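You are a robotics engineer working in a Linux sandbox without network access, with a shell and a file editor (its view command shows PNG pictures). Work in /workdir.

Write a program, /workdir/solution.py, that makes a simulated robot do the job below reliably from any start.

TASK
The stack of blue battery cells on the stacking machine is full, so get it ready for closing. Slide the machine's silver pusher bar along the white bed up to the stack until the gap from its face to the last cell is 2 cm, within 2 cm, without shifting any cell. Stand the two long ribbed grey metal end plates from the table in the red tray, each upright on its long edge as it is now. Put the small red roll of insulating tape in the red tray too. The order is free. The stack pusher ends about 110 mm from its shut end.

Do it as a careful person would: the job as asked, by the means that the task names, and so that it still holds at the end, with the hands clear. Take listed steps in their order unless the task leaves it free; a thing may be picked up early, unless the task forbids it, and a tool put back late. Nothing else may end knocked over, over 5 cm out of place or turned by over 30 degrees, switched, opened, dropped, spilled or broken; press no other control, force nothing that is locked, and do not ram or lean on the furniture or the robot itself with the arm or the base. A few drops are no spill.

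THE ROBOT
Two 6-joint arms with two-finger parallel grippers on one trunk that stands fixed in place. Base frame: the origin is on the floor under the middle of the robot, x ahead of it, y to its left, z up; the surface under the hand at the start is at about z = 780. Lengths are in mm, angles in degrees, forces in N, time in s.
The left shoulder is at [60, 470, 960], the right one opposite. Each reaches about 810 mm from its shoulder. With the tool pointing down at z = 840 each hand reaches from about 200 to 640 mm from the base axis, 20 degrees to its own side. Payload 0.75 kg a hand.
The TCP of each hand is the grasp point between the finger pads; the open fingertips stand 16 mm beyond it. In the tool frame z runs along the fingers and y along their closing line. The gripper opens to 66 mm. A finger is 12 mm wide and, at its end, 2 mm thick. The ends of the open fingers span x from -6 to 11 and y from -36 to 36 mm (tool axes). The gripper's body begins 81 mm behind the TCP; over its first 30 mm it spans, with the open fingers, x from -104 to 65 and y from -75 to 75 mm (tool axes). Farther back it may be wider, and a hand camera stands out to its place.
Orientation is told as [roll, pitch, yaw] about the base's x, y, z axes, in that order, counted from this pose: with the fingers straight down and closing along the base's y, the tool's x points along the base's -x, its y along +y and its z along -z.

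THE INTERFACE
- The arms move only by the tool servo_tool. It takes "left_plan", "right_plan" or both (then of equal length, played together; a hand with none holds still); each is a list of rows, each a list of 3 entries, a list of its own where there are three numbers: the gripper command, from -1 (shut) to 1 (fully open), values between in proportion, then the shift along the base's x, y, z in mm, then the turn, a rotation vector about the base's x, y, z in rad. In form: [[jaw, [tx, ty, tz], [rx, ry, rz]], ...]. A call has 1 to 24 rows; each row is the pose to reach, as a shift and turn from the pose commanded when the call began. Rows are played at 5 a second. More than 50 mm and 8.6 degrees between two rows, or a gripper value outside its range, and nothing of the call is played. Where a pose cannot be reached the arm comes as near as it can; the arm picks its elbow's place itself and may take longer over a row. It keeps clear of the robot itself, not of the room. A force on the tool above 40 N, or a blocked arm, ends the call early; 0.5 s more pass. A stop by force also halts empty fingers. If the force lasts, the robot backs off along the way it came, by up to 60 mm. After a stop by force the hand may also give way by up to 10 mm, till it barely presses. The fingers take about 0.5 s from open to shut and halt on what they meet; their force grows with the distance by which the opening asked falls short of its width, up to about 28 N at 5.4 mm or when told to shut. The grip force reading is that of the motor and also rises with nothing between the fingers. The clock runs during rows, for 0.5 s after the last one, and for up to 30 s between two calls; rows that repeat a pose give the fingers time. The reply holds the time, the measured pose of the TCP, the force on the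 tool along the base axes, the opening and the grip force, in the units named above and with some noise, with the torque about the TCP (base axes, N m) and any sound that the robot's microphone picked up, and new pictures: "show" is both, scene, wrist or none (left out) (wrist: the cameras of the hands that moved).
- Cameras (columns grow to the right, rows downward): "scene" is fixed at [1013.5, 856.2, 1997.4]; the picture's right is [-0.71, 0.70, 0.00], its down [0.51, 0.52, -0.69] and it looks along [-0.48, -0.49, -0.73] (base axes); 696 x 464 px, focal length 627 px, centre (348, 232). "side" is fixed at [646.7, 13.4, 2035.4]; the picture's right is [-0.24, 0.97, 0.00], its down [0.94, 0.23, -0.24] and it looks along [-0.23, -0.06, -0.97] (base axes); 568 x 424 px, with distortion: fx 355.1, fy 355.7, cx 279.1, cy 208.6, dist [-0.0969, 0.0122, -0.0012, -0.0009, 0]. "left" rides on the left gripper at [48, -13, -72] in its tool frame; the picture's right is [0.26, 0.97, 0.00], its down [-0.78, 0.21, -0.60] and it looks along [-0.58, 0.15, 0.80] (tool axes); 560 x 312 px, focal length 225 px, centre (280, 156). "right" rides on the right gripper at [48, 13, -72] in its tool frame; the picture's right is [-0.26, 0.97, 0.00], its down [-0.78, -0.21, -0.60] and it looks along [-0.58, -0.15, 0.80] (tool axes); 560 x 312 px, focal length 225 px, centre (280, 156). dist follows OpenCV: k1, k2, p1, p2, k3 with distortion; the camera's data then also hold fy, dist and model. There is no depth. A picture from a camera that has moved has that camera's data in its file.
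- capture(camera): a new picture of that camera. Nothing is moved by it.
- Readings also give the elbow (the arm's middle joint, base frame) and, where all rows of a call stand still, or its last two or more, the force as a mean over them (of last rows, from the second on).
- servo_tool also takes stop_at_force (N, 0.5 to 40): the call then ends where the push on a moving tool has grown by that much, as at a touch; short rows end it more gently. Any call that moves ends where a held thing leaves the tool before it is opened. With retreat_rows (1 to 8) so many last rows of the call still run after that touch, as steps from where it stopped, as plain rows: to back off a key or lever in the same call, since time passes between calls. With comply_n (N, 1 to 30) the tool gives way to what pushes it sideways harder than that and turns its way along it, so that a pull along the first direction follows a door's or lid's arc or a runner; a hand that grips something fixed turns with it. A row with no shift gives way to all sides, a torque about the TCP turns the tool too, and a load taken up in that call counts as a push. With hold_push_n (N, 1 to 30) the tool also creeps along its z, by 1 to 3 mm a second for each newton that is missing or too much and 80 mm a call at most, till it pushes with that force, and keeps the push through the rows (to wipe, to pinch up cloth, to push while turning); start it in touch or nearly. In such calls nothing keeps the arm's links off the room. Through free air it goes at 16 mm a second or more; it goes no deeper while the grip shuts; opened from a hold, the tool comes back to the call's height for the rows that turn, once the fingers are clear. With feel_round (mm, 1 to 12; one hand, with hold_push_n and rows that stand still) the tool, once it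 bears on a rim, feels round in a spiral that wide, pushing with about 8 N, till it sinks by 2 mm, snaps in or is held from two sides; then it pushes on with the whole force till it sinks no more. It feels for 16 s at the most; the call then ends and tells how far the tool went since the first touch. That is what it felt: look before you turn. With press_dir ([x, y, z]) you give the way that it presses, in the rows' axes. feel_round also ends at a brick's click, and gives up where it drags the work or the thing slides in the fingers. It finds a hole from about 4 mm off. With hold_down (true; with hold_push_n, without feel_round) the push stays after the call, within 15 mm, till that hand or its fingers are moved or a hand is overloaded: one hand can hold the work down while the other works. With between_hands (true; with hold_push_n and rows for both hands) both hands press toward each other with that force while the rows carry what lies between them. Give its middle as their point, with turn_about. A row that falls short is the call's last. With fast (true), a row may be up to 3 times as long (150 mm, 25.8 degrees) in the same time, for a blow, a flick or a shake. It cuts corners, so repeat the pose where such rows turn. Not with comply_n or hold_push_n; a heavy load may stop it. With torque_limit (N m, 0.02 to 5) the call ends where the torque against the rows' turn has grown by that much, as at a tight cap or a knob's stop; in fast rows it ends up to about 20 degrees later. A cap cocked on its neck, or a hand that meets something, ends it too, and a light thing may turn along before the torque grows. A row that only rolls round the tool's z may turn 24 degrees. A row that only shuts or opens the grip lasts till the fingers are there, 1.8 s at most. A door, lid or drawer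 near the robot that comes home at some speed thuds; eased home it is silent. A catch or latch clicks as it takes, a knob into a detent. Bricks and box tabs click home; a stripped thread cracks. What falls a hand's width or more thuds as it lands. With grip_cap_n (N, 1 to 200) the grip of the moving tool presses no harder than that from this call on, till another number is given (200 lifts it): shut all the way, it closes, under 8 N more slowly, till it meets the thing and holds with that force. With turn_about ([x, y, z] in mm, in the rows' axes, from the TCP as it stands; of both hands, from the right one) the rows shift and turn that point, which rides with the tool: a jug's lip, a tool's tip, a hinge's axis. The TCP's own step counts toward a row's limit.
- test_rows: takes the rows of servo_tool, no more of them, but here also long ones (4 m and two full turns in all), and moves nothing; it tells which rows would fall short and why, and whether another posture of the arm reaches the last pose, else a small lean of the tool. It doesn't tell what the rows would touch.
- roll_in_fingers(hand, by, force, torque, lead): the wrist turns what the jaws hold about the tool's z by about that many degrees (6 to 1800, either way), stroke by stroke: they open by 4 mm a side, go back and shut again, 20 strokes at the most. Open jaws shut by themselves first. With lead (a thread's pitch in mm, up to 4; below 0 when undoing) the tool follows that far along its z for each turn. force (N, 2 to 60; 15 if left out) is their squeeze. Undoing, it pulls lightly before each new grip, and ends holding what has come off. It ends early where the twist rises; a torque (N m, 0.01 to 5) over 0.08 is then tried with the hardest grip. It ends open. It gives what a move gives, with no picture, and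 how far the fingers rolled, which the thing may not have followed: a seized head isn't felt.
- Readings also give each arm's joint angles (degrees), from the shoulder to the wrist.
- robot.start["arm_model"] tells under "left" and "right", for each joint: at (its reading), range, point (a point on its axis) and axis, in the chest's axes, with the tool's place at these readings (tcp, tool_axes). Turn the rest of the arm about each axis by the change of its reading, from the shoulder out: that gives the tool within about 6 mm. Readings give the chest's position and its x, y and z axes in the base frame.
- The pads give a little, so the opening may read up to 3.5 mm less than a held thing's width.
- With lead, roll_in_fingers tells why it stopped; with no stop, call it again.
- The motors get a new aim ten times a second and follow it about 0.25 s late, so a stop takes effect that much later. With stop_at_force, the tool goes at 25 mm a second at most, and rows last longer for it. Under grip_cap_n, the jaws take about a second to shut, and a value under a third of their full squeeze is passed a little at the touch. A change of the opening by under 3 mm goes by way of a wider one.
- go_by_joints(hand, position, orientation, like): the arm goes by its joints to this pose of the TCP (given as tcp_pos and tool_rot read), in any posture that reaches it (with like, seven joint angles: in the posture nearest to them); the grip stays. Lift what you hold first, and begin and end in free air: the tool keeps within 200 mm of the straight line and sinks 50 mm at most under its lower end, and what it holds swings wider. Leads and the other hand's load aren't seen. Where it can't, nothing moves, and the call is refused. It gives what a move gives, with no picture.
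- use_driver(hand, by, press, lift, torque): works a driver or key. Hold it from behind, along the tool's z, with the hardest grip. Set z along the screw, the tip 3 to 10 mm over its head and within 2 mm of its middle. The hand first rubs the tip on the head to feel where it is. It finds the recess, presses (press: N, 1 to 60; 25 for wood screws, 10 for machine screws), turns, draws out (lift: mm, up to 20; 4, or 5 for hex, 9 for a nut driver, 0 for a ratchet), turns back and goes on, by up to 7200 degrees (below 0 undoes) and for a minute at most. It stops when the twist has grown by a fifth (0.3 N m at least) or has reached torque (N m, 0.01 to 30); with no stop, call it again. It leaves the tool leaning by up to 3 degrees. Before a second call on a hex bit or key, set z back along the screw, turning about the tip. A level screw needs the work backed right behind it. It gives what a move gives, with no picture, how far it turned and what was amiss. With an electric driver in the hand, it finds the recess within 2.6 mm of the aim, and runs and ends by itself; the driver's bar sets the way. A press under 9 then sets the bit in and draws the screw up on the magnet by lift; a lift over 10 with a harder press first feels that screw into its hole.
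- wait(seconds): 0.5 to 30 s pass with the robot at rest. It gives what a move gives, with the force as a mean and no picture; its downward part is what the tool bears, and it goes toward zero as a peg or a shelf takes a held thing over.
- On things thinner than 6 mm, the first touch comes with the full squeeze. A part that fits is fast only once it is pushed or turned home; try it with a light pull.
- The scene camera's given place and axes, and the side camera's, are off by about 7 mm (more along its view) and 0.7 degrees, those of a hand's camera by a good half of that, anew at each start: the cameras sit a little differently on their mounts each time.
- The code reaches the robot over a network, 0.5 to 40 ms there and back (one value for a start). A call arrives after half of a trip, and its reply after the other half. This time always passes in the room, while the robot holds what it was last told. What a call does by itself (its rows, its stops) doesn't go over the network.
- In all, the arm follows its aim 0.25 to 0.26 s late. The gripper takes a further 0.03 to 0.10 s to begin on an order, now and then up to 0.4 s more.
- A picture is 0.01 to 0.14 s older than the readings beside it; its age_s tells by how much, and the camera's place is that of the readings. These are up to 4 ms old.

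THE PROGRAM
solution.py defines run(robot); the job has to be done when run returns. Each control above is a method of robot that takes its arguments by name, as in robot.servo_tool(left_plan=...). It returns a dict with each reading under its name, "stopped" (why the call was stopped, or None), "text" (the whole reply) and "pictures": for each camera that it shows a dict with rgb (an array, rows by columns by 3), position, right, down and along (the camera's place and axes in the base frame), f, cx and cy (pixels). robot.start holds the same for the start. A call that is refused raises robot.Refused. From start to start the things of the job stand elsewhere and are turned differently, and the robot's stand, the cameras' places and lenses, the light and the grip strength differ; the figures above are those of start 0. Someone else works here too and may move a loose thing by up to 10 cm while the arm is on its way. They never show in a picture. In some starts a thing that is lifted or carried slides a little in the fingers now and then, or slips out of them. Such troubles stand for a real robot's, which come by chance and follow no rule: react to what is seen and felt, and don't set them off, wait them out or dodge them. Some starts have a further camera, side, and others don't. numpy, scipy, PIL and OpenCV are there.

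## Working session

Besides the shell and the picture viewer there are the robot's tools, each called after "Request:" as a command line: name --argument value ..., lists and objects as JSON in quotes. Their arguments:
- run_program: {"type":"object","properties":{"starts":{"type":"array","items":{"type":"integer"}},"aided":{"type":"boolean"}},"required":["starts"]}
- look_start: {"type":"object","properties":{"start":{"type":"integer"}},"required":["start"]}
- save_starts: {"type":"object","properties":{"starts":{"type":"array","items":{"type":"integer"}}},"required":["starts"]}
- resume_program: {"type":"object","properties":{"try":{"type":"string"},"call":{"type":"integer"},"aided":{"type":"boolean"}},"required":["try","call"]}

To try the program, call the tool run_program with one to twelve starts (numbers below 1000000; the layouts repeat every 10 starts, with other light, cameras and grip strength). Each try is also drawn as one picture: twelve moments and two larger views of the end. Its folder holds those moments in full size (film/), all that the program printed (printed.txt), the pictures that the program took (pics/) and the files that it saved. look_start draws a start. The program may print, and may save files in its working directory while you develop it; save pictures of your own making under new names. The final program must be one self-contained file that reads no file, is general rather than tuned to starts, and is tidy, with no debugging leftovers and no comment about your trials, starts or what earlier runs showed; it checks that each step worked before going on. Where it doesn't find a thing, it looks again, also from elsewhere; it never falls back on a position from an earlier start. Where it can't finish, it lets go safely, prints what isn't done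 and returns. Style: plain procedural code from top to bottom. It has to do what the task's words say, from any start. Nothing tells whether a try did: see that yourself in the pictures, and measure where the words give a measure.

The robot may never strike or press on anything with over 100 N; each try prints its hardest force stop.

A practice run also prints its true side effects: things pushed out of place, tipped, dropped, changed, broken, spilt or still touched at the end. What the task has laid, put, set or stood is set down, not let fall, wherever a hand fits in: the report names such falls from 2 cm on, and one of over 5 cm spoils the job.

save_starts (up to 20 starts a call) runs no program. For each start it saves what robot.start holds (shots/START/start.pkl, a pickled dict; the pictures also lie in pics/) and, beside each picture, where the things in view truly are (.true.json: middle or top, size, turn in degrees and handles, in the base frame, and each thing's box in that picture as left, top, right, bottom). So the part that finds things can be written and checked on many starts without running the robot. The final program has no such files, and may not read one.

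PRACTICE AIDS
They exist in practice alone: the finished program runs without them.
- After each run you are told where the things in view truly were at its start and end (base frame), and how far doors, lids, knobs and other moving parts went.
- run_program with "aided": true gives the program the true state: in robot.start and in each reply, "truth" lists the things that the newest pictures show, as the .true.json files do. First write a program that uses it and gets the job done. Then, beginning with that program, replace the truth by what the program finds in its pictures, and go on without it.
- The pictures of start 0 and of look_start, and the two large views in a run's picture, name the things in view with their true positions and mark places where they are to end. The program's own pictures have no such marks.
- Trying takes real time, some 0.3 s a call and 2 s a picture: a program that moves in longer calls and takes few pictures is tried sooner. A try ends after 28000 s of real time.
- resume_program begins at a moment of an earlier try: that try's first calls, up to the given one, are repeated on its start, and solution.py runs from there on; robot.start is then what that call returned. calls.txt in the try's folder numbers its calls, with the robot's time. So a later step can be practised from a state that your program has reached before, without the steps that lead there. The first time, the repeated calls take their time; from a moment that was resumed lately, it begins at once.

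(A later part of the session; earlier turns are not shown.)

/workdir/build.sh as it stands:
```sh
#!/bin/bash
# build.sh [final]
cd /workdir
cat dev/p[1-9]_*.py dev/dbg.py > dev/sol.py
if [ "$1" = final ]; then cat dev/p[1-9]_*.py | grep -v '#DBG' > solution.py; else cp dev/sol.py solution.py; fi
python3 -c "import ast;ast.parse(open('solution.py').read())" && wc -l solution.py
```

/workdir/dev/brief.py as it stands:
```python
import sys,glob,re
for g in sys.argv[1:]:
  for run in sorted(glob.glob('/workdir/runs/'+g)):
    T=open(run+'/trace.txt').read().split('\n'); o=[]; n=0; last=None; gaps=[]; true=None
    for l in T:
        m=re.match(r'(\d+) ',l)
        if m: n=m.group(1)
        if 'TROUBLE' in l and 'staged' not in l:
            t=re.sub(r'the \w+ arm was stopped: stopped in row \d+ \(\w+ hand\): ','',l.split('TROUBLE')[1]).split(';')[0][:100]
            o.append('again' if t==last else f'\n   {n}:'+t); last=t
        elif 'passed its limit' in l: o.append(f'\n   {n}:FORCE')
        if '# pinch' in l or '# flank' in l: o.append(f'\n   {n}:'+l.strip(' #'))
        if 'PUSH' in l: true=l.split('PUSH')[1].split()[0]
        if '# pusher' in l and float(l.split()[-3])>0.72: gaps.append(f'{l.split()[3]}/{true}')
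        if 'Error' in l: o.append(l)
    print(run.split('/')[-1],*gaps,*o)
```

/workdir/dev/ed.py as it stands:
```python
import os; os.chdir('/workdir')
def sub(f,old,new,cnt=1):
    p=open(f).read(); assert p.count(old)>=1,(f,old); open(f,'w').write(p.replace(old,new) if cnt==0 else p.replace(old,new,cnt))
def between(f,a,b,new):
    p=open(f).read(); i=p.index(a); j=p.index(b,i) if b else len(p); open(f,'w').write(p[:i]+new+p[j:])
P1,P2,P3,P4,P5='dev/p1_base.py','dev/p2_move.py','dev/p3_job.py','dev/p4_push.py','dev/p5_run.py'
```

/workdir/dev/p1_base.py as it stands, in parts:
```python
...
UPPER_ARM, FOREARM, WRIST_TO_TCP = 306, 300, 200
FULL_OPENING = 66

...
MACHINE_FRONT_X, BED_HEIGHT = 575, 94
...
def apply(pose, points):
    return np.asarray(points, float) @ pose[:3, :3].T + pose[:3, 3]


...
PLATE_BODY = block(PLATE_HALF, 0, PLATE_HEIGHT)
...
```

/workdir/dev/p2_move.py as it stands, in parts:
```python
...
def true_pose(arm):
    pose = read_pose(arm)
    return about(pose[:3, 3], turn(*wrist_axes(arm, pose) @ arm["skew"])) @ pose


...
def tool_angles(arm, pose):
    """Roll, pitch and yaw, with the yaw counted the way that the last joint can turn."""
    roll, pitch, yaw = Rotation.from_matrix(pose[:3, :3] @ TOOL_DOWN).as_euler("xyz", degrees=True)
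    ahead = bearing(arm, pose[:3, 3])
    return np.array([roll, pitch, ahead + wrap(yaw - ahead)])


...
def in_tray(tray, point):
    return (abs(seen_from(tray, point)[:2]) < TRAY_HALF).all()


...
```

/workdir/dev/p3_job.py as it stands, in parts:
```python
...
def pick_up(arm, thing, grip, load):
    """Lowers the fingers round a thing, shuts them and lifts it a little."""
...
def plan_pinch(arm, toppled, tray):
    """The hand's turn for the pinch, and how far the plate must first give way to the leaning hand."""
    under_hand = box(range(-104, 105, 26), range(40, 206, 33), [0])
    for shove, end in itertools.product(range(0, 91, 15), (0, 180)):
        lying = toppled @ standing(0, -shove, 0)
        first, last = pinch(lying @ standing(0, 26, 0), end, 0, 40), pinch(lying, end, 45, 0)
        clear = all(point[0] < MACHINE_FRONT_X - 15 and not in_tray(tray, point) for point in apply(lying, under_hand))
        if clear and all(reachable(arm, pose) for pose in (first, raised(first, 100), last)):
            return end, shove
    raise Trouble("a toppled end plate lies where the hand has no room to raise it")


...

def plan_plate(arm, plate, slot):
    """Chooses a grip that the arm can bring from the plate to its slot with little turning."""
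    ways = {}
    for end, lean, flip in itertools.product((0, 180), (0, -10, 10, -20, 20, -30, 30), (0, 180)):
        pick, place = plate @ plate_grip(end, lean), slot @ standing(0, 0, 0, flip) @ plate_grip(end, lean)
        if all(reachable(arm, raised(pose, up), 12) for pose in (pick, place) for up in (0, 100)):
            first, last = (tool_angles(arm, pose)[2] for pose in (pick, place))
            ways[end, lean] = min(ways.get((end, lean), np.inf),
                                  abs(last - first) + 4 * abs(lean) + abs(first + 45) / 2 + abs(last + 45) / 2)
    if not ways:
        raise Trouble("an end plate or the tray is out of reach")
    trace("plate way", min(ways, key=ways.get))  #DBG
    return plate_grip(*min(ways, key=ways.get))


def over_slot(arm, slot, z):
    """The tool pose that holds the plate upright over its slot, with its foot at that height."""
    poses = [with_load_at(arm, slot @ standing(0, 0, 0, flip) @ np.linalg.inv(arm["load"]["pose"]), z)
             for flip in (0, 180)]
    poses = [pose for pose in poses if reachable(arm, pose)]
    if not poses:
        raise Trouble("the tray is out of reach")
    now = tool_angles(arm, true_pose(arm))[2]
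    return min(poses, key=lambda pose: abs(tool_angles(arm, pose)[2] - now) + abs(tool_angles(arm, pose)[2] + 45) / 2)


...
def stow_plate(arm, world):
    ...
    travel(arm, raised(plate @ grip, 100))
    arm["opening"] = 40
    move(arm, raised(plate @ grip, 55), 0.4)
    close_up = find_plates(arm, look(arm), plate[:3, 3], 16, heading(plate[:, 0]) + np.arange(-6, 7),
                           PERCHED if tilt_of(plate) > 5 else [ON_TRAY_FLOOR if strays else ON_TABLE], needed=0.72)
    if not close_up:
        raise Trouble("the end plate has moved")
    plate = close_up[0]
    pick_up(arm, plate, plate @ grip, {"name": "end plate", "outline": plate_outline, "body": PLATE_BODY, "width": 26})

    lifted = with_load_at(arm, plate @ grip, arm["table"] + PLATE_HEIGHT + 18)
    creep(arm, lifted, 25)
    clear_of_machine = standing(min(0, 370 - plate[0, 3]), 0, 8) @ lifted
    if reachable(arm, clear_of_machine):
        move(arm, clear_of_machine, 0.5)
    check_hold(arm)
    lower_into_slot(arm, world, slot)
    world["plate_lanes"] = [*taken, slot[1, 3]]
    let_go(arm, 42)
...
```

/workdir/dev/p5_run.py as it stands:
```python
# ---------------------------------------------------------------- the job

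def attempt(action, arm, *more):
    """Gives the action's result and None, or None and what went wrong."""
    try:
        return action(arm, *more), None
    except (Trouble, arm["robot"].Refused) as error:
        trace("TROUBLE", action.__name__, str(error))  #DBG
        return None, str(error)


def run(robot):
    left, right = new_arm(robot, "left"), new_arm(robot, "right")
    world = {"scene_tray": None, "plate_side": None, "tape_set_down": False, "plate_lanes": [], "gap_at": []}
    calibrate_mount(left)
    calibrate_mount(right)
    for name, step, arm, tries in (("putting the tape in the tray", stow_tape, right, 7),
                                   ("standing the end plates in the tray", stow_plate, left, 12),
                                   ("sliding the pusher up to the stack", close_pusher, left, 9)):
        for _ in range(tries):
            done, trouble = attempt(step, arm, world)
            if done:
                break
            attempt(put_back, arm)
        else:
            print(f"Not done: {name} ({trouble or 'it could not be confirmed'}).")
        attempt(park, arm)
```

```bash
cd /workdir/dev; python3 brief.py '02[34]*'
```

```text
023_start500 
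   9:flank [280.0 385.0 781.2 92.0] 0.52 
   11:flank [518.0 501.0 781.2 94.0] 0.43 
   13:flank [394.0 389.0 781.2 138.0] 0.80 
   15:flank [394.0 389.0 781.2 138.0] 0.86 
   15:pinch [394.0 389.0 781.2] 48.00 0 75 
   57:flank [330.0 316.8 781.2 140.0] 0.80 
   59:flank [332.0 316.8 781.2 140.0] 0.73 
   59:pinch [332.0 316.8 781.2] 50.00 0 0
024_start28 
   10:flank [328.0 430.0 778.3 98.0] 0.71 
   12:flank [326.0 430.0 778.3 98.0] 0.64 
   12:pinch [326.0 430.0 778.3] 8.00 0 0
```

```bash
cd /workdir; ./build.sh final; awk 'length>116{print FILENAME":"FNR": "length}' solution.py; python3 -m pyflakes solution.py 2>&1 | head; cat dev/moved.py; python3 - <<'E'
import ast,re
src=open('/workdir/solution.py').read(); t=ast.parse(src)
names=[n.name for n in t.body if isinstance(n,ast.FunctionDef)]+[x.id for n in t.body if isinstance(n,ast.Assign) for x in ast.walk(n.targets[0]) if isinstance(x,ast.Name)]
print([n for n in names if len(re.findall(r'\b'+n+r'\b',src))<2])
E
cd dev; python3 brief.py '00[789]*' '01[015]*' | grep -c "has moved"; for r in ../runs/00[789]* ../runs/01[015]*; do grep "scene tray" $r/trace.txt | awk -v r=$r '{gsub(/[\[\]]/,""); if(NR==1){x=$4;y=$5} d=sqrt(($4-x)^2+($5-y)^2); if(d>m)m=d} END{if(m>8)print r,m}'; done
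```

```text
1077 solution.py
solution.py:814: 119
solution.py:902: 118
solution.py:952: 119
python3.13: No module named pyflakes
import sys,glob,pickle,numpy as np
for g in sys.argv[1:]:
  for run in sorted(glob.glob('/workdir/runs/'+g)):
    L=pickle.load(open(run+'/log.pkl','rb')); last=None; li=0; o=[]
    for i,(n,k,r) in enumerate(L):
        for u in r.get('truth',[]):
            if u['name']=='reject tray':
                c=np.array([*u['centre'],u['yaw']])
                if last is not None and abs(c-last).max()>1: o.append(f'{li}-{i}:{c-last}')
                if last is None or abs(c-last).max()>1: last=c
                li=i
    print(run.split('/')[-1],*o)
['run']
9
../runs/008_start20 32.7246
../runs/008_start21 42.4482
../runs/008_start22 50.04
../runs/008_start28 11.3159
../runs/015_start398 18.2727
```

```bash
cd /workdir/dev; python3 - <<'E'
from ed import *
sub(P3,'''        clear = all(point[0] < MACHINE_FRONT_X - 15 and not in_tray(tray, point) for point in apply(lying, under_hand))
''','''        clear = all(point[0] < MACHINE_FRONT_X - 15 and not in_tray(tray, point)
                    for point in apply(lying, under_hand))
''')
sub(P3,'''            first, last = (tool_angles(arm, pose)[2] for pose in (pick, place))
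            ways[end, lean] = min(ways.get((end, lean), np.inf),
                                  abs(last - first) + 4 * abs(lean) + abs(first + 45) / 2 + abs(last + 45) / 2)
''','''            ways[end, lean] = min(ways.get((end, lean), np.inf), twisting(arm, pick, place) + 4 * abs(lean))
''')
sub(P3,'''    now = tool_angles(arm, true_pose(arm))[2]
    return min(poses, key=lambda pose: abs(tool_angles(arm, pose)[2] - now) + abs(tool_angles(arm, pose)[2] + 45) / 2)
''','''    return min(poses, key=lambda pose: twisting(arm, true_pose(arm), pose))
''')
sub(P3,'''def plan_plate(arm''','''def twisting(arm, start, end):
    """How far the hand turns between two poses, and how far these lie from its easiest yaw."""
    first, last = (tool_angles(arm, pose)[2] - EASIEST_YAW for pose in (start, end))
    return abs(last - first) + (abs(first) + abs(last)) / 2


def plan_plate(arm''')
sub(P3,'''    pick_up(arm, plate, plate @ grip, {"name": "end plate", "outline": plate_outline, "body": PLATE_BODY, "width": 26})
''','''    pick_up(arm, plate, plate @ grip,
            {"name": "end plate", "outline": plate_outline, "body": PLATE_BODY, "width": 26})
''')
sub(P1,'FULL_OPENING = 66','FULL_OPENING, EASIEST_YAW = 66, -45')
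E
cd ..; ./build.sh
```

```text
1143 solution.py
```

Request:
run_program --starts '[610,621,632,643,654,665,676,687,698,709]' --aided true

```text
start 610: the program ran to its end; ended at 258 s after 236 calls; force stops 0; side effects: none; picture: runs/025_start610/film.png
truly, at the start (base frame, mm): stack pusher middle [788.0, 301.0, 899.0], slid to -150.0 (shut 90.0, open -500.0); ribbed end plate middle [274.0, 424.0, 816.0], turned 6.0 degrees; reject tray middle [395.0, 106.0, 805.0], turned 172.0 degrees; ribbed end plate middle [353.0, 400.0, 816.0], turned 0.0 degrees; insulating tape middle [390.0, -147.0, 789.0], turned 17.0 degrees; busbar middle [425.0, 563.0, 787.0], turned -87.0 degrees; busbar middle [473.0, 563.0, 787.0], turned -91.0 degrees; busbar middle [425.0, 619.0, 787.0], turned -93.0 degrees; busbar tray middle [450.0, 620.0, 790.0], turned -90.0 degrees; busbar middle [473.0, 619.0, 787.0], turned -94.0 degrees; busbar middle [425.0, 675.0, 787.0], turned -94.0 degrees; busbar middle [473.0, 675.0, 787.0], turned -89.0 degrees; stack press button middle [560.0, -485.0, 832.0], slid to -0.0 (shut 0.0, open 5.0); pusher back button middle [560.0, -430.0, 832.0], slid to -0.0 (shut 0.0, open 5.0); cell call button middle [560.0, -540.0, 832.0], slid to -0.0 (shut 0.0, open 5.0); clamp switch middle [560.0, -608.0, 838.0], turned to -45.0 degrees (shut -45.0, open 45.0)
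truly, at the end (base frame, mm): stack pusher middle [788.0, 167.0, 899.0], slid to -15.5 (shut 90.0, open -500.0); ribbed end plate middle [400.0, 176.0, 820.0], turned 78.0 degrees; reject tray middle [395.0, 106.0, 805.0], turned 172.0 degrees; ribbed end plate middle [394.0, 118.0, 820.0], turned 79.0 degrees; insulating tape middle [286.0, 70.0, 793.0], turned 52.0 degrees; busbar middle [425.0, 563.0, 787.0], turned -87.0 degrees; pusher back button middle [560.0, -430.0, 832.0], slid to -0.0 (shut 0.0, open 5.0); stack press button middle [560.0, -485.0, 832.0], slid to -0.0 (shut 0.0, open 5.0); busbar middle [473.0, 563.0, 787.0], turned -91.0 degrees; busbar middle [425.0, 619.0, 787.0], turned -93.0 degrees; cell call button middle [560.0, -540.0, 832.0], slid to -0.0 (shut 0.0, open 5.0); busbar tray middle [450.0, 620.0, 790.0], turned -90.0 degrees; busbar middle [473.0, 619.0, 787.0], turned -94.0 degrees; clamp switch middle [560.0, -608.0, 838.0], turned to -45.0 degrees (shut -45.0, open 45.0); busbar middle [425.0, 675.0, 787.0], turned -94.0 degrees; busbar middle [473.0, 675.0, 787.0], turned -89.0 degrees
truly, parts that move: stack pusher slides from 90 (shut) to -500 (open) mm: -150 at the start, -150 to -15.5 on the way, -15.5 at the end; stack press button slides from 0 (shut) to 5 (open) mm: -0 at the start, -0 to -0 on the way, -0 at the end; pusher back button slides from 0 (shut) to 5 (open) mm: -0 at the start, -0 to -0 on the way, -0 at the end; cell call button slides from 0 (shut) to 5 (open) mm: -0 at the start, -0 to -0 on the way, -0 at the end; clamp switch turns from -45 (shut) to 45 (open) degrees: -45 at the start, -45 to -45 on the way, -45 at the end; middle cupboard right door turns from 0 (shut) to 110 (open) degrees: 0 at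 the start, 0 to 0 on the way, 0 at the end; middle cupboard left door turns from 0 (shut) to 110 (open) degrees: 0 at the start, 0 to 0 on the way, 0 at the end; hold-down clamp slides from 0 (shut) to 10 (open) mm: -0 at the start, -0 to -0 on the way, -0 at the end

start 621: the program ran to its end; ended at 256 s after 228 calls; force stops 0; side effects: none; picture: runs/025_start621/film.png
truly, at the start (base frame, mm): stack pusher middle [788.0, 301.0, 899.0], slid to -150.0 (shut 90.0, open -500.0); ribbed end plate middle [283.0, 400.0, 816.0], turned 0.0 degrees; reject tray middle [345.0, 70.0, 805.0], turned -90.0 degrees; ribbed end plate middle [353.0, 400.0, 816.0], turned 0.0 degrees; insulating tape middle [364.0, -160.0, 789.0], turned -127.0 degrees; stack press button middle [560.0, -485.0, 832.0], slid to -0.0 (shut 0.0, open 5.0); pusher back button middle [560.0, -430.0, 832.0], slid to -0.0 (shut 0.0, open 5.0); cell call button middle [560.0, -540.0, 832.0], slid to -0.0 (shut 0.0, open 5.0); clamp switch middle [560.0, -608.0, 838.0], turned to -45.0 degrees (shut -45.0, open 45.0)
truly, at the end (base frame, mm): stack pusher middle [788.0, 170.0, 899.0], slid to -19.1 (shut 90.0, open -500.0); ribbed end plate middle [277.0, 70.0, 820.0], turned -2.0 degrees; reject tray middle [345.0, 70.0, 805.0], turned -90.0 degrees; ribbed end plate middle [334.0, 71.0, 820.0], turned -1.0 degrees; insulating tape middle [396.0, 19.0, 793.0], turned -177.0 degrees; busbar middle [425.0, 563.0, 787.0], turned -87.0 degrees; pusher back button middle [560.0, -430.0, 832.0], slid to -0.0 (shut 0.0, open 5.0); stack press button middle [560.0, -485.0, 832.0], slid to -0.0 (shut 0.0, open 5.0); busbar middle [473.0, 563.0, 787.0], turned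 -91.0 degrees; busbar middle [425.0, 619.0, 787.0], turned -93.0 degrees; cell call button middle [560.0, -540.0, 832.0], slid to -0.0 (shut 0.0, open 5.0); busbar tray middle [450.0, 620.0, 790.0], turned -90.0 degrees; busbar middle [473.0, 619.0, 787.0], turned -94.0 degrees; clamp switch middle [560.0, -608.0, 838.0], turned to -45.0 degrees (shut -45.0, open 45.0); busbar middle [425.0, 675.0, 787.0], turned -94.0 degrees; busbar middle [473.0, 675.0, 787.0], turned -89.0 degrees
truly, parts that move: stack pusher slides from 90 (shut) to -500 (open) mm: -150 at the start, -150 to -19.1 on the way, -19.1 at the end; stack press button slides from 0 (shut) to 5 (open) mm: -0 at the start, -0 to -0 on the way, -0 at the end; pusher back button slides from 0 (shut) to 5 (open) mm: -0 at the start, -0 to -0 on the way, -0 at the end; cell call button slides from 0 (shut) to 5 (open) mm: -0 at the start, -0 to -0 on the way, -0 at the end; clamp switch turns from -45 (shut) to 45 (open) degrees: -45 at the start, -45 to -45 on the way, -45 at the end; middle cupboard right door turns from 0 (shut) to 110 (open) degrees: 0 at the start, 0 to 0 on the way, 0 at the end; middle cupboard left door turns from 0 (shut) to 110 (open) degrees: 0 at the start, 0 to 0 on the way, 0 at the end; main switch turns from -90 (shut) to 0 (open) degrees: 0 at the start, 0 to 0 on the way, 0 at the end

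start 632: the program ran to its end; ended at 254 s after 223 calls; force stops 0; side effects: none; picture: runs/025_start632/film.png
truly, at the start (base frame, mm): stack pusher middle [788.0, 301.0, 899.0], slid to -150.0 (shut 90.0, open -500.0); ribbed end plate middle [283.0, 400.0, 816.0], turned 0.0 degrees; reject tray middle [345.0, 70.0, 805.0], turned -90.0 degrees; ribbed end plate middle [336.0, 416.0, 816.0], turned 174.0 degrees; insulating tape middle [355.0, -207.0, 789.0], turned 117.0 degrees; stack press button middle [560.0, -485.0, 832.0], slid to -0.0 (shut 0.0, open 5.0); pusher back button middle [560.0, -430.0, 832.0], slid to -0.0 (shut 0.0, open 5.0); cell call button middle [560.0, -540.0, 832.0], slid to -0.0 (shut 0.0, open 5.0); clamp switch middle [560.0, -608.0, 838.0], turned to -45.0 degrees (shut -45.0, open 45.0)
truly, at the end (base frame, mm): stack pusher middle [788.0, 172.0, 899.0], slid to -20.9 (shut 90.0, open -500.0); ribbed end plate middle [274.0, 69.0, 820.0], turned -1.0 degrees; reject tray middle [345.0, 70.0, 805.0], turned -90.0 degrees; ribbed end plate middle [333.0, 69.0, 820.0], turned 180.0 degrees; insulating tape middle [398.0, -32.0, 793.0], turned 157.0 degrees; busbar middle [425.0, 563.0, 787.0], turned -87.0 degrees; pusher back button middle [560.0, -430.0, 832.0], slid to -0.0 (shut 0.0, open 5.0); busbar middle [473.0, 563.0, 787.0], turned -91.0 degrees; stack press button middle [560.0, -485.0, 832.0], slid to -0.0 (shut 0.0, open 5.0); busbar middle [425.0, 619.0, 787.0], turned -93.0 degrees; cell call button middle [560.0, -540.0, 832.0], slid to -0.0 (shut 0.0, open 5.0); busbar tray middle [450.0, 620.0, 790.0], turned -90.0 degrees; busbar middle [473.0, 619.0, 787.0], turned -94.0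 degrees; clamp switch middle [560.0, -608.0, 838.0], turned to -45.0 degrees (shut -45.0, open 45.0); busbar middle [425.0, 675.0, 787.0], turned -94.0 degrees; busbar middle [473.0, 675.0, 787.0], turned -89.0 degrees
truly, parts that move: stack pusher slides from 90 (shut) to -500 (open) mm: -150 at the start, -150 to -20.9 on the way, -20.9 at the end; stack press button slides from 0 (shut) to 5 (open) mm: -0 at the start, -0 to -0 on the way, -0 at the end; pusher back button slides from 0 (shut) to 5 (open) mm: -0 at the start, -0 to -0 on the way, -0 at the end; cell call button slides from 0 (shut) to 5 (open) mm: -0 at the start, -0 to -0 on the way, -0 at the end; clamp switch turns from -45 (shut) to 45 (open) degrees: -45 at the start, -45 to -45 on the way, -45 at the end; hold-down clamp slides from 0 (shut) to 10 (open) mm: -0 at the start, -0 to -0 on the way, -0 at the end

start 643: the program ran to its end; ended at 285 s after 271 calls; force stops 0; side effects: none; picture: runs/025_start643/film.png
truly, at the start (base frame, mm): stack pusher middle [788.0, 301.0, 899.0], slid to -150.0 (shut 90.0, open -500.0); ribbed end plate middle [283.0, 400.0, 816.0], turned 0.0 degrees; reject tray middle [393.0, 94.0, 805.0], turned -171.0 degrees; ribbed end plate middle [441.0, 383.0, 816.0], turned -140.0 degrees; insulating tape middle [361.0, -123.0, 789.0], turned -130.0 degrees; busbar middle [425.0, 563.0, 787.0], turned -87.0 degrees; busbar middle [473.0, 563.0, 787.0], turned -91.0 degrees; busbar middle [425.0, 619.0, 787.0], turned -93.0 degrees; busbar tray middle [450.0, 620.0, 790.0], turned -90.0 degrees; busbar middle [473.0, 619.0, 787.0], turned -94.0 degrees; stack press button middle [560.0, -485.0, 832.0], slid to -0.0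 (shut 0.0, open 5.0); pusher back button middle [560.0, -430.0, 832.0], slid to -0.0 (shut 0.0, open 5.0); cell call button middle [560.0, -540.0, 832.0], slid to -0.0 (shut 0.0, open 5.0); busbar middle [425.0, 675.0, 787.0], turned -94.0 degrees; clamp switch middle [560.0, -608.0, 838.0], turned to -45.0 degrees (shut -45.0, open 45.0); busbar middle [473.0, 675.0, 787.0], turned -89.0 degrees
truly, at the end (base frame, mm): stack pusher middle [788.0, 170.0, 899.0], slid to -18.8 (shut 90.0, open -500.0); ribbed end plate middle [380.0, 162.0, 820.0], turned 98.0 degrees; reject tray middle [391.0, 98.0, 805.0], turned -171.0 degrees; ribbed end plate middle [387.0, 107.0, 820.0], turned -81.0 degrees; insulating tape middle [347.0, 42.0, 793.0], turned -103.0 degrees; busbar middle [425.0, 563.0, 787.0], turned -87.0 degrees; pusher back button middle [560.0, -430.0, 832.0], slid to -0.0 (shut 0.0, open 5.0); stack press button middle [560.0, -485.0, 832.0], slid to -0.0 (shut 0.0, open 5.0); busbar middle [473.0, 563.0, 787.0], turned -91.0 degrees; busbar middle [425.0, 619.0, 787.0], turned -93.0 degrees; cell call button middle [560.0, -540.0, 832.0], slid to -0.0 (shut 0.0, open 5.0); busbar tray middle [450.0, 620.0, 790.0], turned -90.0 degrees; busbar middle [473.0, 619.0, 787.0], turned -94.0 degrees; clamp switch middle [560.0, -608.0, 838.0], turned to -45.0 degrees (shut -45.0, open 45.0); busbar middle [425.0, 675.0, 787.0], turned -94.0 degrees; busbar middle [473.0, 675.0, 787.0], turned -89.0 degrees
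truly, parts that move: stack pusher slides from 90 (shut) to -500 (open) mm: -150 at the start, -150 to -18.8 on the way, -18.8 at the end; stack press button slides from 0 (shut) to 5 (open) mm: -0 at the start, -0 to -0 on the way, -0 at the end; pusher back button slides from 0 (shut) to 5 (open) mm: -0 at the start, -0 to -0 on the way, -0 at the end; cell call button slides from 0 (shut) to 5 (open) mm: -0 at the start, -0 to -0 on the way, -0 at the end; clamp switch turns from -45 (shut) to 45 (open) degrees: -45 at the start, -45 to -45 on the way, -45 at the end; hold-down clamp slides from 0 (shut) to 10 (open) mm: -0 at the start, -0 to -0 on the way, -0 at the end
Not done: putting the tape in the tray (it could not be confirmed).

start 654: the program ran to its end; ended at 256 s after 235 calls; force stops 0; side effects: none; picture: runs/025_start654/film.png
truly, at the start (base frame, mm): stack pusher middle [788.0, 351.0, 899.0], slid to -150.0 (shut 90.0, open -500.0); ribbed end plate middle [311.0, 429.0, 816.0], turned -7.0 degrees; reject tray middle [412.0, 111.0, 805.0], turned -7.0 degrees; ribbed end plate middle [383.0, 394.0, 816.0], turned 5.0 degrees; insulating tape middle [337.0, -216.0, 789.0], turned 175.0 degrees; main switch middle [325.0, -757.0, 852.0], turned to 0.0 degrees (shut -90.0, open 0.0); cell call button middle [560.0, -490.0, 832.0], slid to -0.0 (shut 0.0, open 5.0); stack press button middle [560.0, -435.0, 832.0], slid to -0.0 (shut 0.0, open 5.0); clamp switch middle [560.0, -558.0, 838.0], turned to -45.0 degrees (shut -45.0, open 45.0); pusher back button middle [560.0, -380.0, 832.0], slid to -0.0 (shut 0.0, open 5.0)
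truly, at the end (base frame, mm): stack pusher middle [788.0, 221.0, 899.0], slid to -20.2 (shut 90.0, open -500.0); ribbed end plate middle [420.0, 177.0, 820.0], turned 83.0 degrees; reject tray middle [411.0, 107.0, 805.0], turned -7.0 degrees; ribbed end plate middle [412.0, 122.0, 820.0], turned 83.0 degrees; insulating tape middle [349.0, 66.0, 793.0], turned -147.0 degrees; stack press button middle [560.0, -435.0, 832.0], slid to -0.0 (shut 0.0, open 5.0); cell call button middle [560.0, -490.0, 832.0], slid to -0.0 (shut 0.0, open 5.0); pusher back button middle [560.0, -380.0, 832.0], slid to -0.0 (shut 0.0, open 5.0); busbar middle [425.0, 613.0, 787.0], turned -87.0 degrees; clamp switch middle [560.0, -558.0, 838.0], turned to -45.0 degrees (shut -45.0, open 45.0); busbar middle [473.0, 613.0, 787.0], turned -91.0 degrees; main switch middle [325.0, -757.0, 852.0], turned to 0.0 degrees (shut -90.0, open 0.0); busbar middle [425.0, 669.0, 787.0], turned -93.0 degrees; busbar tray middle [450.0, 670.0, 790.0], turned -90.0 degrees; busbar middle [473.0, 669.0, 787.0], turned -94.0 degrees
truly, parts that move: stack pusher slides from 90 (shut) to -500 (open) mm: -150 at the start, -150.1 to -20.2 on the way, -20.2 at the end; main switch turns from -90 (shut) to 0 (open) degrees: 0 at the start, 0 to 0 on the way, 0 at the end; cell call button slides from 0 (shut) to 5 (open) mm: -0 at the start, -0 to -0 on the way, -0 at the end; stack press button slides from 0 (shut) to 5 (open) mm: -0 at the start, -0 to -0 on the way, -0 at the end; clamp switch turns from -45 (shut) to 45 (open) degrees: -45 at the start, -45 to -45 on the way, -45 at the end; pusher back button slides from 0 (shut) to 5 (open) mm: -0 at the start, -0 to -0 on the way, -0 at the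 end; middle cupboard left door turns from 0 (shut) to 110 (open) degrees: 0 at the start, 0 to 0 on the way, 0 at the end

start 665: the program ran to its end; ended at 279 s after 253 calls; force stops 0; side effects: none; picture: runs/025_start665/film.png
truly, at the start (base frame, mm): stack pusher middle [788.0, 351.0, 899.0], slid to -150.0 (shut 90.0, open -500.0); ribbed end plate middle [283.0, 450.0, 816.0], turned 0.0 degrees; reject tray middle [417.0, 54.0, 805.0], turned -5.0 degrees; ribbed end plate middle [353.0, 450.0, 816.0], turned 0.0 degrees; insulating tape middle [331.0, -140.0, 789.0], turned -1.0 degrees; cell call button middle [560.0, -490.0, 832.0], slid to -0.0 (shut 0.0, open 5.0); stack press button middle [560.0, -435.0, 832.0], slid to -0.0 (shut 0.0, open 5.0); main switch middle [325.0, -757.0, 852.0], turned to 0.0 degrees (shut -90.0, open 0.0); clamp switch middle [560.0, -558.0, 838.0], turned to -45.0 degrees (shut -45.0, open 45.0); pusher back button middle [560.0, -380.0, 832.0], slid to -0.0 (shut 0.0, open 5.0)
truly, at the end (base frame, mm): stack pusher middle [788.0, 222.0, 899.0], slid to -20.7 (shut 90.0, open -500.0); ribbed end plate middle [422.0, 124.0, 820.0], turned 86.0 degrees; reject tray middle [417.0, 54.0, 805.0], turned -5.0 degrees; ribbed end plate middle [417.0, 65.0, 820.0], turned 86.0 degrees; insulating tape middle [313.0, 9.0, 793.0], turned 43.0 degrees; stack press button middle [560.0, -435.0, 832.0], slid to -0.0 (shut 0.0, open 5.0); pusher back button middle [560.0, -380.0, 832.0], slid to -0.0 (shut 0.0, open 5.0); cell call button middle [560.0, -490.0, 832.0], slid to -0.0 (shut 0.0, open 5.0); busbar middle [425.0, 613.0, 787.0], turned -87.0 degrees; clamp switch middle [560.0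, -558.0, 838.0], turned to -45.0 degrees (shut -45.0, open 45.0); busbar middle [473.0, 613.0, 787.0], turned -91.0 degrees; main switch middle [325.0, -757.0, 852.0], turned to 0.0 degrees (shut -90.0, open 0.0); busbar middle [425.0, 669.0, 787.0], turned -93.0 degrees; busbar tray middle [450.0, 670.0, 790.0], turned -90.0 degrees; busbar middle [473.0, 669.0, 787.0], turned -94.0 degrees
truly, parts that move: stack pusher slides from 90 (shut) to -500 (open) mm: -150 at the start, -150.1 to -20.7 on the way, -20.7 at the end; cell call button slides from 0 (shut) to 5 (open) mm: -0 at the start, -0 to -0 on the way, -0 at the end; stack press button slides from 0 (shut) to 5 (open) mm: -0 at the start, -0 to -0 on the way, -0 at the end; main switch turns from -90 (shut) to 0 (open) degrees: 0 at the start, 0 to 0 on the way, 0 at the end; clamp switch turns from -45 (shut) to 45 (open) degrees: -45 at the start, -45 to -45 on the way, -45 at the end; pusher back button slides from 0 (shut) to 5 (open) mm: -0 at the start, -0 to -0 on the way, -0 at the end; middle cupboard left door turns from 0 (shut) to 110 (open) degrees: 0 at the start, 0 to 0 on the way, 0 at the end; hold-down clamp slides from 0 (shut) to 10 (open) mm: -0 at the start, -0 to -0 on the way, -0 at the end

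start 676: the program ran to its end; ended at 280 s after 257 calls; force stops 0; side effects: none; picture: runs/025_start676/film.png
truly, at the start (base frame, mm): stack pusher middle [788.0, 301.0, 899.0], slid to -150.0 (shut 90.0, open -500.0); ribbed end plate middle [274.0, 456.0, 816.0], turned -4.0 degrees; reject tray middle [371.0, 45.0, 805.0], turned 173.0 degrees; ribbed end plate middle [353.0, 410.0, 816.0], turned 1.0 degrees; insulating tape middle [333.0, -157.0, 789.0], turned 129.0 degrees; busbar middle [425.0, 563.0, 787.0], turned -87.0 degrees; busbar middle [473.0, 563.0, 787.0], turned -91.0 degrees; busbar middle [425.0, 619.0, 787.0], turned -93.0 degrees; busbar tray middle [450.0, 620.0, 790.0], turned -90.0 degrees; busbar middle [473.0, 619.0, 787.0], turned -94.0 degrees; stack press button middle [560.0, -485.0, 832.0], slid to -0.0 (shut 0.0, open 5.0); pusher back button middle [560.0, -430.0, 832.0], slid to -0.0 (shut 0.0, open 5.0); cell call button middle [560.0, -540.0, 832.0], slid to -0.0 (shut 0.0, open 5.0); busbar middle [425.0, 675.0, 787.0], turned -94.0 degrees; busbar middle [473.0, 675.0, 787.0], turned -89.0 degrees; clamp switch middle [560.0, -608.0, 838.0], turned to -45.0 degrees (shut -45.0, open 45.0)
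truly, at the end (base frame, mm): stack pusher middle [788.0, 166.0, 899.0], slid to -15.0 (shut 90.0, open -500.0); ribbed end plate middle [376.0, 116.0, 820.0], turned 81.0 degrees; reject tray middle [370.0, 47.0, 805.0], turned 173.0 degrees; ribbed end plate middle [369.0, 59.0, 820.0], turned 81.0 degrees; insulating tape middle [266.0, 2.0, 793.0], turned 163.0 degrees; busbar middle [425.0, 563.0, 787.0], turned -87.0 degrees; busbar middle [473.0, 563.0, 787.0], turned -91.0 degrees; pusher back button middle [560.0, -430.0, 832.0], slid to -0.0 (shut 0.0, open 5.0); busbar middle [425.0, 619.0, 787.0], turned -93.0 degrees; stack press button middle [560.0, -485.0, 832.0], slid to -0.0 (shut 0.0, open 5.0); busbar tray middle [450.0, 620.0, 790.0], turned -90.0 degrees; cell call button middle [560.0, -540.0, 832.0], slid to -0.0 (shut 0.0, open 5.0); busbar middle [473.0, 619.0, 787.0], turned -94.0 degrees; busbar middle [425.0, 675.0, 787.0], turned -94.0 degrees; clamp switch middle [560.0, -608.0, 838.0], turned to -45.0 degrees (shut -45.0, open 45.0); busbar middle [473.0, 675.0, 787.0], turned -89.0 degrees
truly, parts that move: stack pusher slides from 90 (shut) to -500 (open) mm: -150 at the start, -150 to -15 on the way, -15 at the end; stack press button slides from 0 (shut) to 5 (open) mm: -0 at the start, -0 to -0 on the way, -0 at the end; pusher back button slides from 0 (shut) to 5 (open) mm: -0 at the start, -0 to -0 on the way, -0 at the end; cell call button slides from 0 (shut) to 5 (open) mm: -0 at the start, -0 to -0 on the way, -0 at the end; clamp switch turns from -45 (shut) to 45 (open) degrees: -45 at the start, -45 to -45 on the way, -45 at the end; middle cupboard left door turns from 0 (shut) to 110 (open) degrees: 0 at the start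, 0 to 0 on the way, 0 at the end; hold-down clamp slides from 0 (shut) to 10 (open) mm: -0 at the start, -0 to -0 on the way, -0 at the end

start 687: the program ran to its end; ended at 249 s after 228 calls; force stops 0; side effects: none; picture: runs/025_start687/film.png
truly, at the start (base frame, mm): stack pusher middle [788.0, 301.0, 899.0], slid to -150.0 (shut 90.0, open -500.0); ribbed end plate middle [283.0, 400.0, 816.0], turned 0.0 degrees; reject tray middle [400.0, 52.0, 805.0], turned 165.0 degrees; ribbed end plate middle [353.0, 400.0, 816.0], turned 0.0 degrees; insulating tape middle [287.0, -191.0, 789.0], turned 50.0 degrees; stack press button middle [560.0, -485.0, 832.0], slid to -0.0 (shut 0.0, open 5.0); pusher back button middle [560.0, -430.0, 832.0], slid to -0.0 (shut 0.0, open 5.0); cell call button middle [560.0, -540.0, 832.0], slid to -0.0 (shut 0.0, open 5.0); clamp switch middle [560.0, -608.0, 838.0], turned to -45.0 degrees (shut -45.0, open 45.0); busbar middle [425.0, 563.0, 787.0], turned -87.0 degrees
truly, at the end (base frame, mm): stack pusher middle [788.0, 173.0, 899.0], slid to -22.0 (shut 90.0, open -500.0); ribbed end plate middle [417.0, 119.0, 820.0], turned 76.0 degrees; reject tray middle [400.0, 52.0, 805.0], turned 165.0 degrees; ribbed end plate middle [402.0, 63.0, 820.0], turned 76.0 degrees; insulating tape middle [287.0, 29.0, 793.0], turned 86.0 degrees; busbar middle [425.0, 563.0, 787.0], turned -87.0 degrees; pusher back button middle [560.0, -430.0, 832.0], slid to -0.0 (shut 0.0, open 5.0); stack press button middle [560.0, -485.0, 832.0], slid to -0.0 (shut 0.0, open 5.0); busbar middle [473.0, 563.0, 787.0], turned -91.0 degrees; busbar middle [425.0, 619.0, 787.0], turned -93.0 degrees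; cell call button middle [560.0, -540.0, 832.0], slid to -0.0 (shut 0.0, open 5.0); busbar tray middle [450.0, 620.0, 790.0], turned -90.0 degrees; busbar middle [473.0, 619.0, 787.0], turned -94.0 degrees; clamp switch middle [560.0, -608.0, 838.0], turned to -45.0 degrees (shut -45.0, open 45.0); busbar middle [425.0, 675.0, 787.0], turned -94.0 degrees; busbar middle [473.0, 675.0, 787.0], turned -89.0 degrees
truly, parts that move: stack pusher slides from 90 (shut) to -500 (open) mm: -150 at the start, -150.1 to -22 on the way, -22 at the end; stack press button slides from 0 (shut) to 5 (open) mm: -0 at the start, -0 to -0 on the way, -0 at the end; pusher back button slides from 0 (shut) to 5 (open) mm: -0 at the start, -0 to -0 on the way, -0 at the end; cell call button slides from 0 (shut) to 5 (open) mm: -0 at the start, -0 to -0 on the way, -0 at the end; clamp switch turns from -45 (shut) to 45 (open) degrees: -45 at the start, -45 to -45 on the way, -45 at the end; middle cupboard right door turns from 0 (shut) to 110 (open) degrees: 0 at the start, 0 to 0 on the way, 0 at the end; middle cupboard left door turns from 0 (shut) to 110 (open) degrees: 0 at the start, 0 to 0 on the way, 0 at the end; hold-down clamp slides from 0 (shut) to 10 (open) mm: -0 at the start, -0 to -0 on the way, -0 at the end

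start 698: the program ran to its end; ended at 257 s after 227 calls; force stops 0; side effects: none; picture: runs/025_start698/film.png
truly, at the start (base frame, mm): stack pusher middle [788.0, 301.0, 899.0], slid to -150.0 (shut 90.0, open -500.0); ribbed end plate middle [274.0, 424.0, 816.0], turned 8.0 degrees; reject tray middle [387.0, 65.0, 805.0], turned -156.0 degrees; ribbed end plate middle [353.0, 400.0, 816.0], turned 0.0 degrees; insulating tape middle [265.0, -142.0, 789.0], turned 1.0 degrees; busbar middle [425.0, 563.0, 787.0], turned -87.0 degrees; busbar middle [473.0, 563.0, 787.0], turned -91.0 degrees; busbar middle [425.0, 619.0, 787.0], turned -93.0 degrees; busbar tray middle [450.0, 620.0, 790.0], turned -90.0 degrees; busbar middle [473.0, 619.0, 787.0], turned -94.0 degrees; busbar middle [425.0, 675.0, 787.0], turned -94.0 degrees; stack press button middle [560.0, -485.0, 832.0], slid to -0.0 (shut 0.0, open 5.0); pusher back button middle [560.0, -430.0, 832.0], slid to -0.0 (shut 0.0, open 5.0); busbar middle [473.0, 675.0, 787.0], turned -89.0 degrees; cell call button middle [560.0, -540.0, 832.0], slid to -0.0 (shut 0.0, open 5.0); clamp switch middle [560.0, -608.0, 838.0], turned to -45.0 degrees (shut -45.0, open 45.0)
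truly, at the end (base frame, mm): stack pusher middle [788.0, 177.0, 899.0], slid to -25.5 (shut 90.0, open -500.0); ribbed end plate middle [358.0, 123.0, 820.0], turned -64.0 degrees; reject tray middle [387.0, 65.0, 805.0], turned -156.0 degrees; ribbed end plate middle [382.0, 72.0, 820.0], turned -65.0 degrees; insulating tape middle [314.0, -24.0, 793.0], turned -28.0 degrees; busbar middle [425.0, 563.0, 787.0], turned -87.0 degrees; pusher back button middle [560.0, -430.0, 832.0], slid to -0.0 (shut 0.0, open 5.0); stack press button middle [560.0, -485.0, 832.0], slid to -0.0 (shut 0.0, open 5.0); busbar middle [473.0, 563.0, 787.0], turned -91.0 degrees; busbar middle [425.0, 619.0, 787.0], turned -93.0 degrees; cell call button middle [560.0, -540.0, 832.0], slid to -0.0 (shut 0.0, open 5.0); busbar tray middle [450.0, 620.0, 790.0], turned -90.0 degrees; busbar middle [473.0, 619.0, 787.0], turned -94.0 degrees; clamp switch middle [560.0, -608.0, 838.0], turned to -45.0 degrees (shut -45.0, open 45.0); busbar middle [425.0, 675.0, 787.0], turned -94.0 degrees; busbar middle [473.0, 675.0, 787.0], turned -89.0 degrees
truly, parts that move: stack pusher slides from 90 (shut) to -500 (open) mm: -150 at the start, -150.1 to -25.5 on the way, -25.5 at the end; stack press button slides from 0 (shut) to 5 (open) mm: -0 at the start, -0 to -0 on the way, -0 at the end; pusher back button slides from 0 (shut) to 5 (open) mm: -0 at the start, -0 to -0 on the way, -0 at the end; cell call button slides from 0 (shut) to 5 (open) mm: -0 at the start, -0 to -0 on the way, -0 at the end; clamp switch turns from -45 (shut) to 45 (open) degrees: -45 at the start, -45 to -45 on the way, -45 at the end; middle cupboard right door turns from 0 (shut) to 110 (open) degrees: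 0 at the start, 0 to 0 on the way, 0 at the end; middle cupboard left door turns from 0 (shut) to 110 (open) degrees: 0 at the start, 0 to 0 on the way, 0 at the end; hold-down clamp slides from 0 (shut) to 10 (open) mm: -0 at the start, -0 to -0 on the way, -0 at the end

start 709: the program ran to its end; ended at 267 s after 247 calls; force stops 0; side effects: none; picture: runs/025_start709/film.png
truly, at the start (base frame, mm): stack pusher middle [788.0, 301.0, 899.0], slid to -150.0 (shut 90.0, open -500.0); ribbed end plate middle [274.0, 387.0, 816.0], turned -177.0 degrees; reject tray middle [404.0, 22.0, 805.0], turned 19.0 degrees; ribbed end plate middle [354.0, 354.0, 816.0], turned -11.0 degrees; insulating tape middle [367.0, -217.0, 789.0], turned 77.0 degrees; busbar middle [425.0, 563.0, 787.0], turned -87.0 degrees; busbar middle [473.0, 563.0, 787.0], turned -91.0 degrees; stack press button middle [560.0, -485.0, 832.0], slid to -0.0 (shut 0.0, open 5.0); pusher back button middle [560.0, -430.0, 832.0], slid to -0.0 (shut 0.0, open 5.0); cell call button middle [560.0, -540.0, 832.0], slid to -0.0 (shut 0.0, open 5.0); busbar middle [425.0, 619.0, 787.0], turned -93.0 degrees; busbar tray middle [450.0, 620.0, 790.0], turned -90.0 degrees; clamp switch middle [560.0, -608.0, 838.0], turned to -45.0 degrees (shut -45.0, open 45.0); busbar middle [473.0, 619.0, 787.0], turned -94.0 degrees
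truly, at the end (base frame, mm): stack pusher middle [788.0, 167.0, 899.0], slid to -15.7 (shut 90.0, open -500.0); ribbed end plate middle [382.0, 89.0, 820.0], turned 108.0 degrees; reject tray middle [404.0, 22.0, 805.0], turned 19.0 degrees; ribbed end plate middle [401.0, 36.0, 820.0], turned -72.0 degrees; insulating tape middle [327.0, -57.0, 793.0], turned 70.0 degrees; busbar middle [425.0, 563.0, 787.0], turned -87.0 degrees; pusher back button middle [560.0, -430.0, 832.0], slid to -0.0 (shut 0.0, open 5.0); busbar middle [473.0, 563.0, 787.0], turned -91.0 degrees; stack press button middle [560.0, -485.0, 832.0], slid to -0.0 (shut 0.0, open 5.0); busbar middle [425.0, 619.0, 787.0], turned -93.0 degrees; cell call button middle [560.0, -540.0, 832.0], slid to -0.0 (shut 0.0, open 5.0); busbar tray middle [450.0, 620.0, 790.0], turned -90.0 degrees; busbar middle [473.0, 619.0, 787.0], turned -94.0 degrees; clamp switch middle [560.0, -608.0, 838.0], turned to -45.0 degrees (shut -45.0, open 45.0); busbar middle [425.0, 675.0, 787.0], turned -94.0 degrees; busbar middle [473.0, 675.0, 787.0], turned -89.0 degrees
truly, parts that move: stack pusher slides from 90 (shut) to -500 (open) mm: -150 at the start, -150 to -15.7 on the way, -15.7 at the end; stack press button slides from 0 (shut) to 5 (open) mm: -0 at the start, -0 to -0 on the way, -0 at the end; pusher back button slides from 0 (shut) to 5 (open) mm: -0 at the start, -0 to -0 on the way, -0 at the end; cell call button slides from 0 (shut) to 5 (open) mm: -0 at the start, -0 to -0 on the way, -0 at the end; clamp switch turns from -45 (shut) to 45 (open) degrees: -45 at the start, -45 to -45 on the way, -45 at the end; middle cupboard right door turns from 0 (shut) to 110 (open) degrees: 0 at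 the start, 0 to 0 on the way, 0 at the end; middle cupboard left door turns from 0 (shut) to 110 (open) degrees: 0 at the start, 0 to 0 on the way, 0 at the end; hold-down clamp slides from 0 (shut) to 10 (open) mm: -0 at the start, -0 to -0 on the way, -0 at the end
```

```bash
cd /workdir/dev; python3 brief.py '025*'
```

```text
025_start610 149.8/-150.0 77.7/-78.8 13.6/-15.5
025_start621 147.9/-150.0 76.2/-77.8 19.9/-19.1
025_start632 150.6/-150.0 74.7/-74.5 20.2/-20.9
025_start643 153.3/-150.0 79.8/-78.2 19.9/-18.8 
   5: stow_tape the tape or the tray is out of reach again again again again 
   45: stow_tape the tape is not between the fingers
025_start654 148.7/-150.0 79.9/-80.6 19.7/-20.2
025_start665 152.0/-150.0 79.2/-79.0 22.6/-20.7 
   20: stow_tape the tape is not between the fingers
025_start676 148.0/-150.0 76.5/-76.9 18.1/-15.0 
   138: stow_plate the held thing left the tool
025_start687 151.4/-150.0 83.0/-82.1 20.5/-22.0
025_start698 152.0/-150.0 84.9/-84.2 28.6/-25.5
025_start709 150.5/-150.0 78.1/-79.4 17.4/-15.7
```

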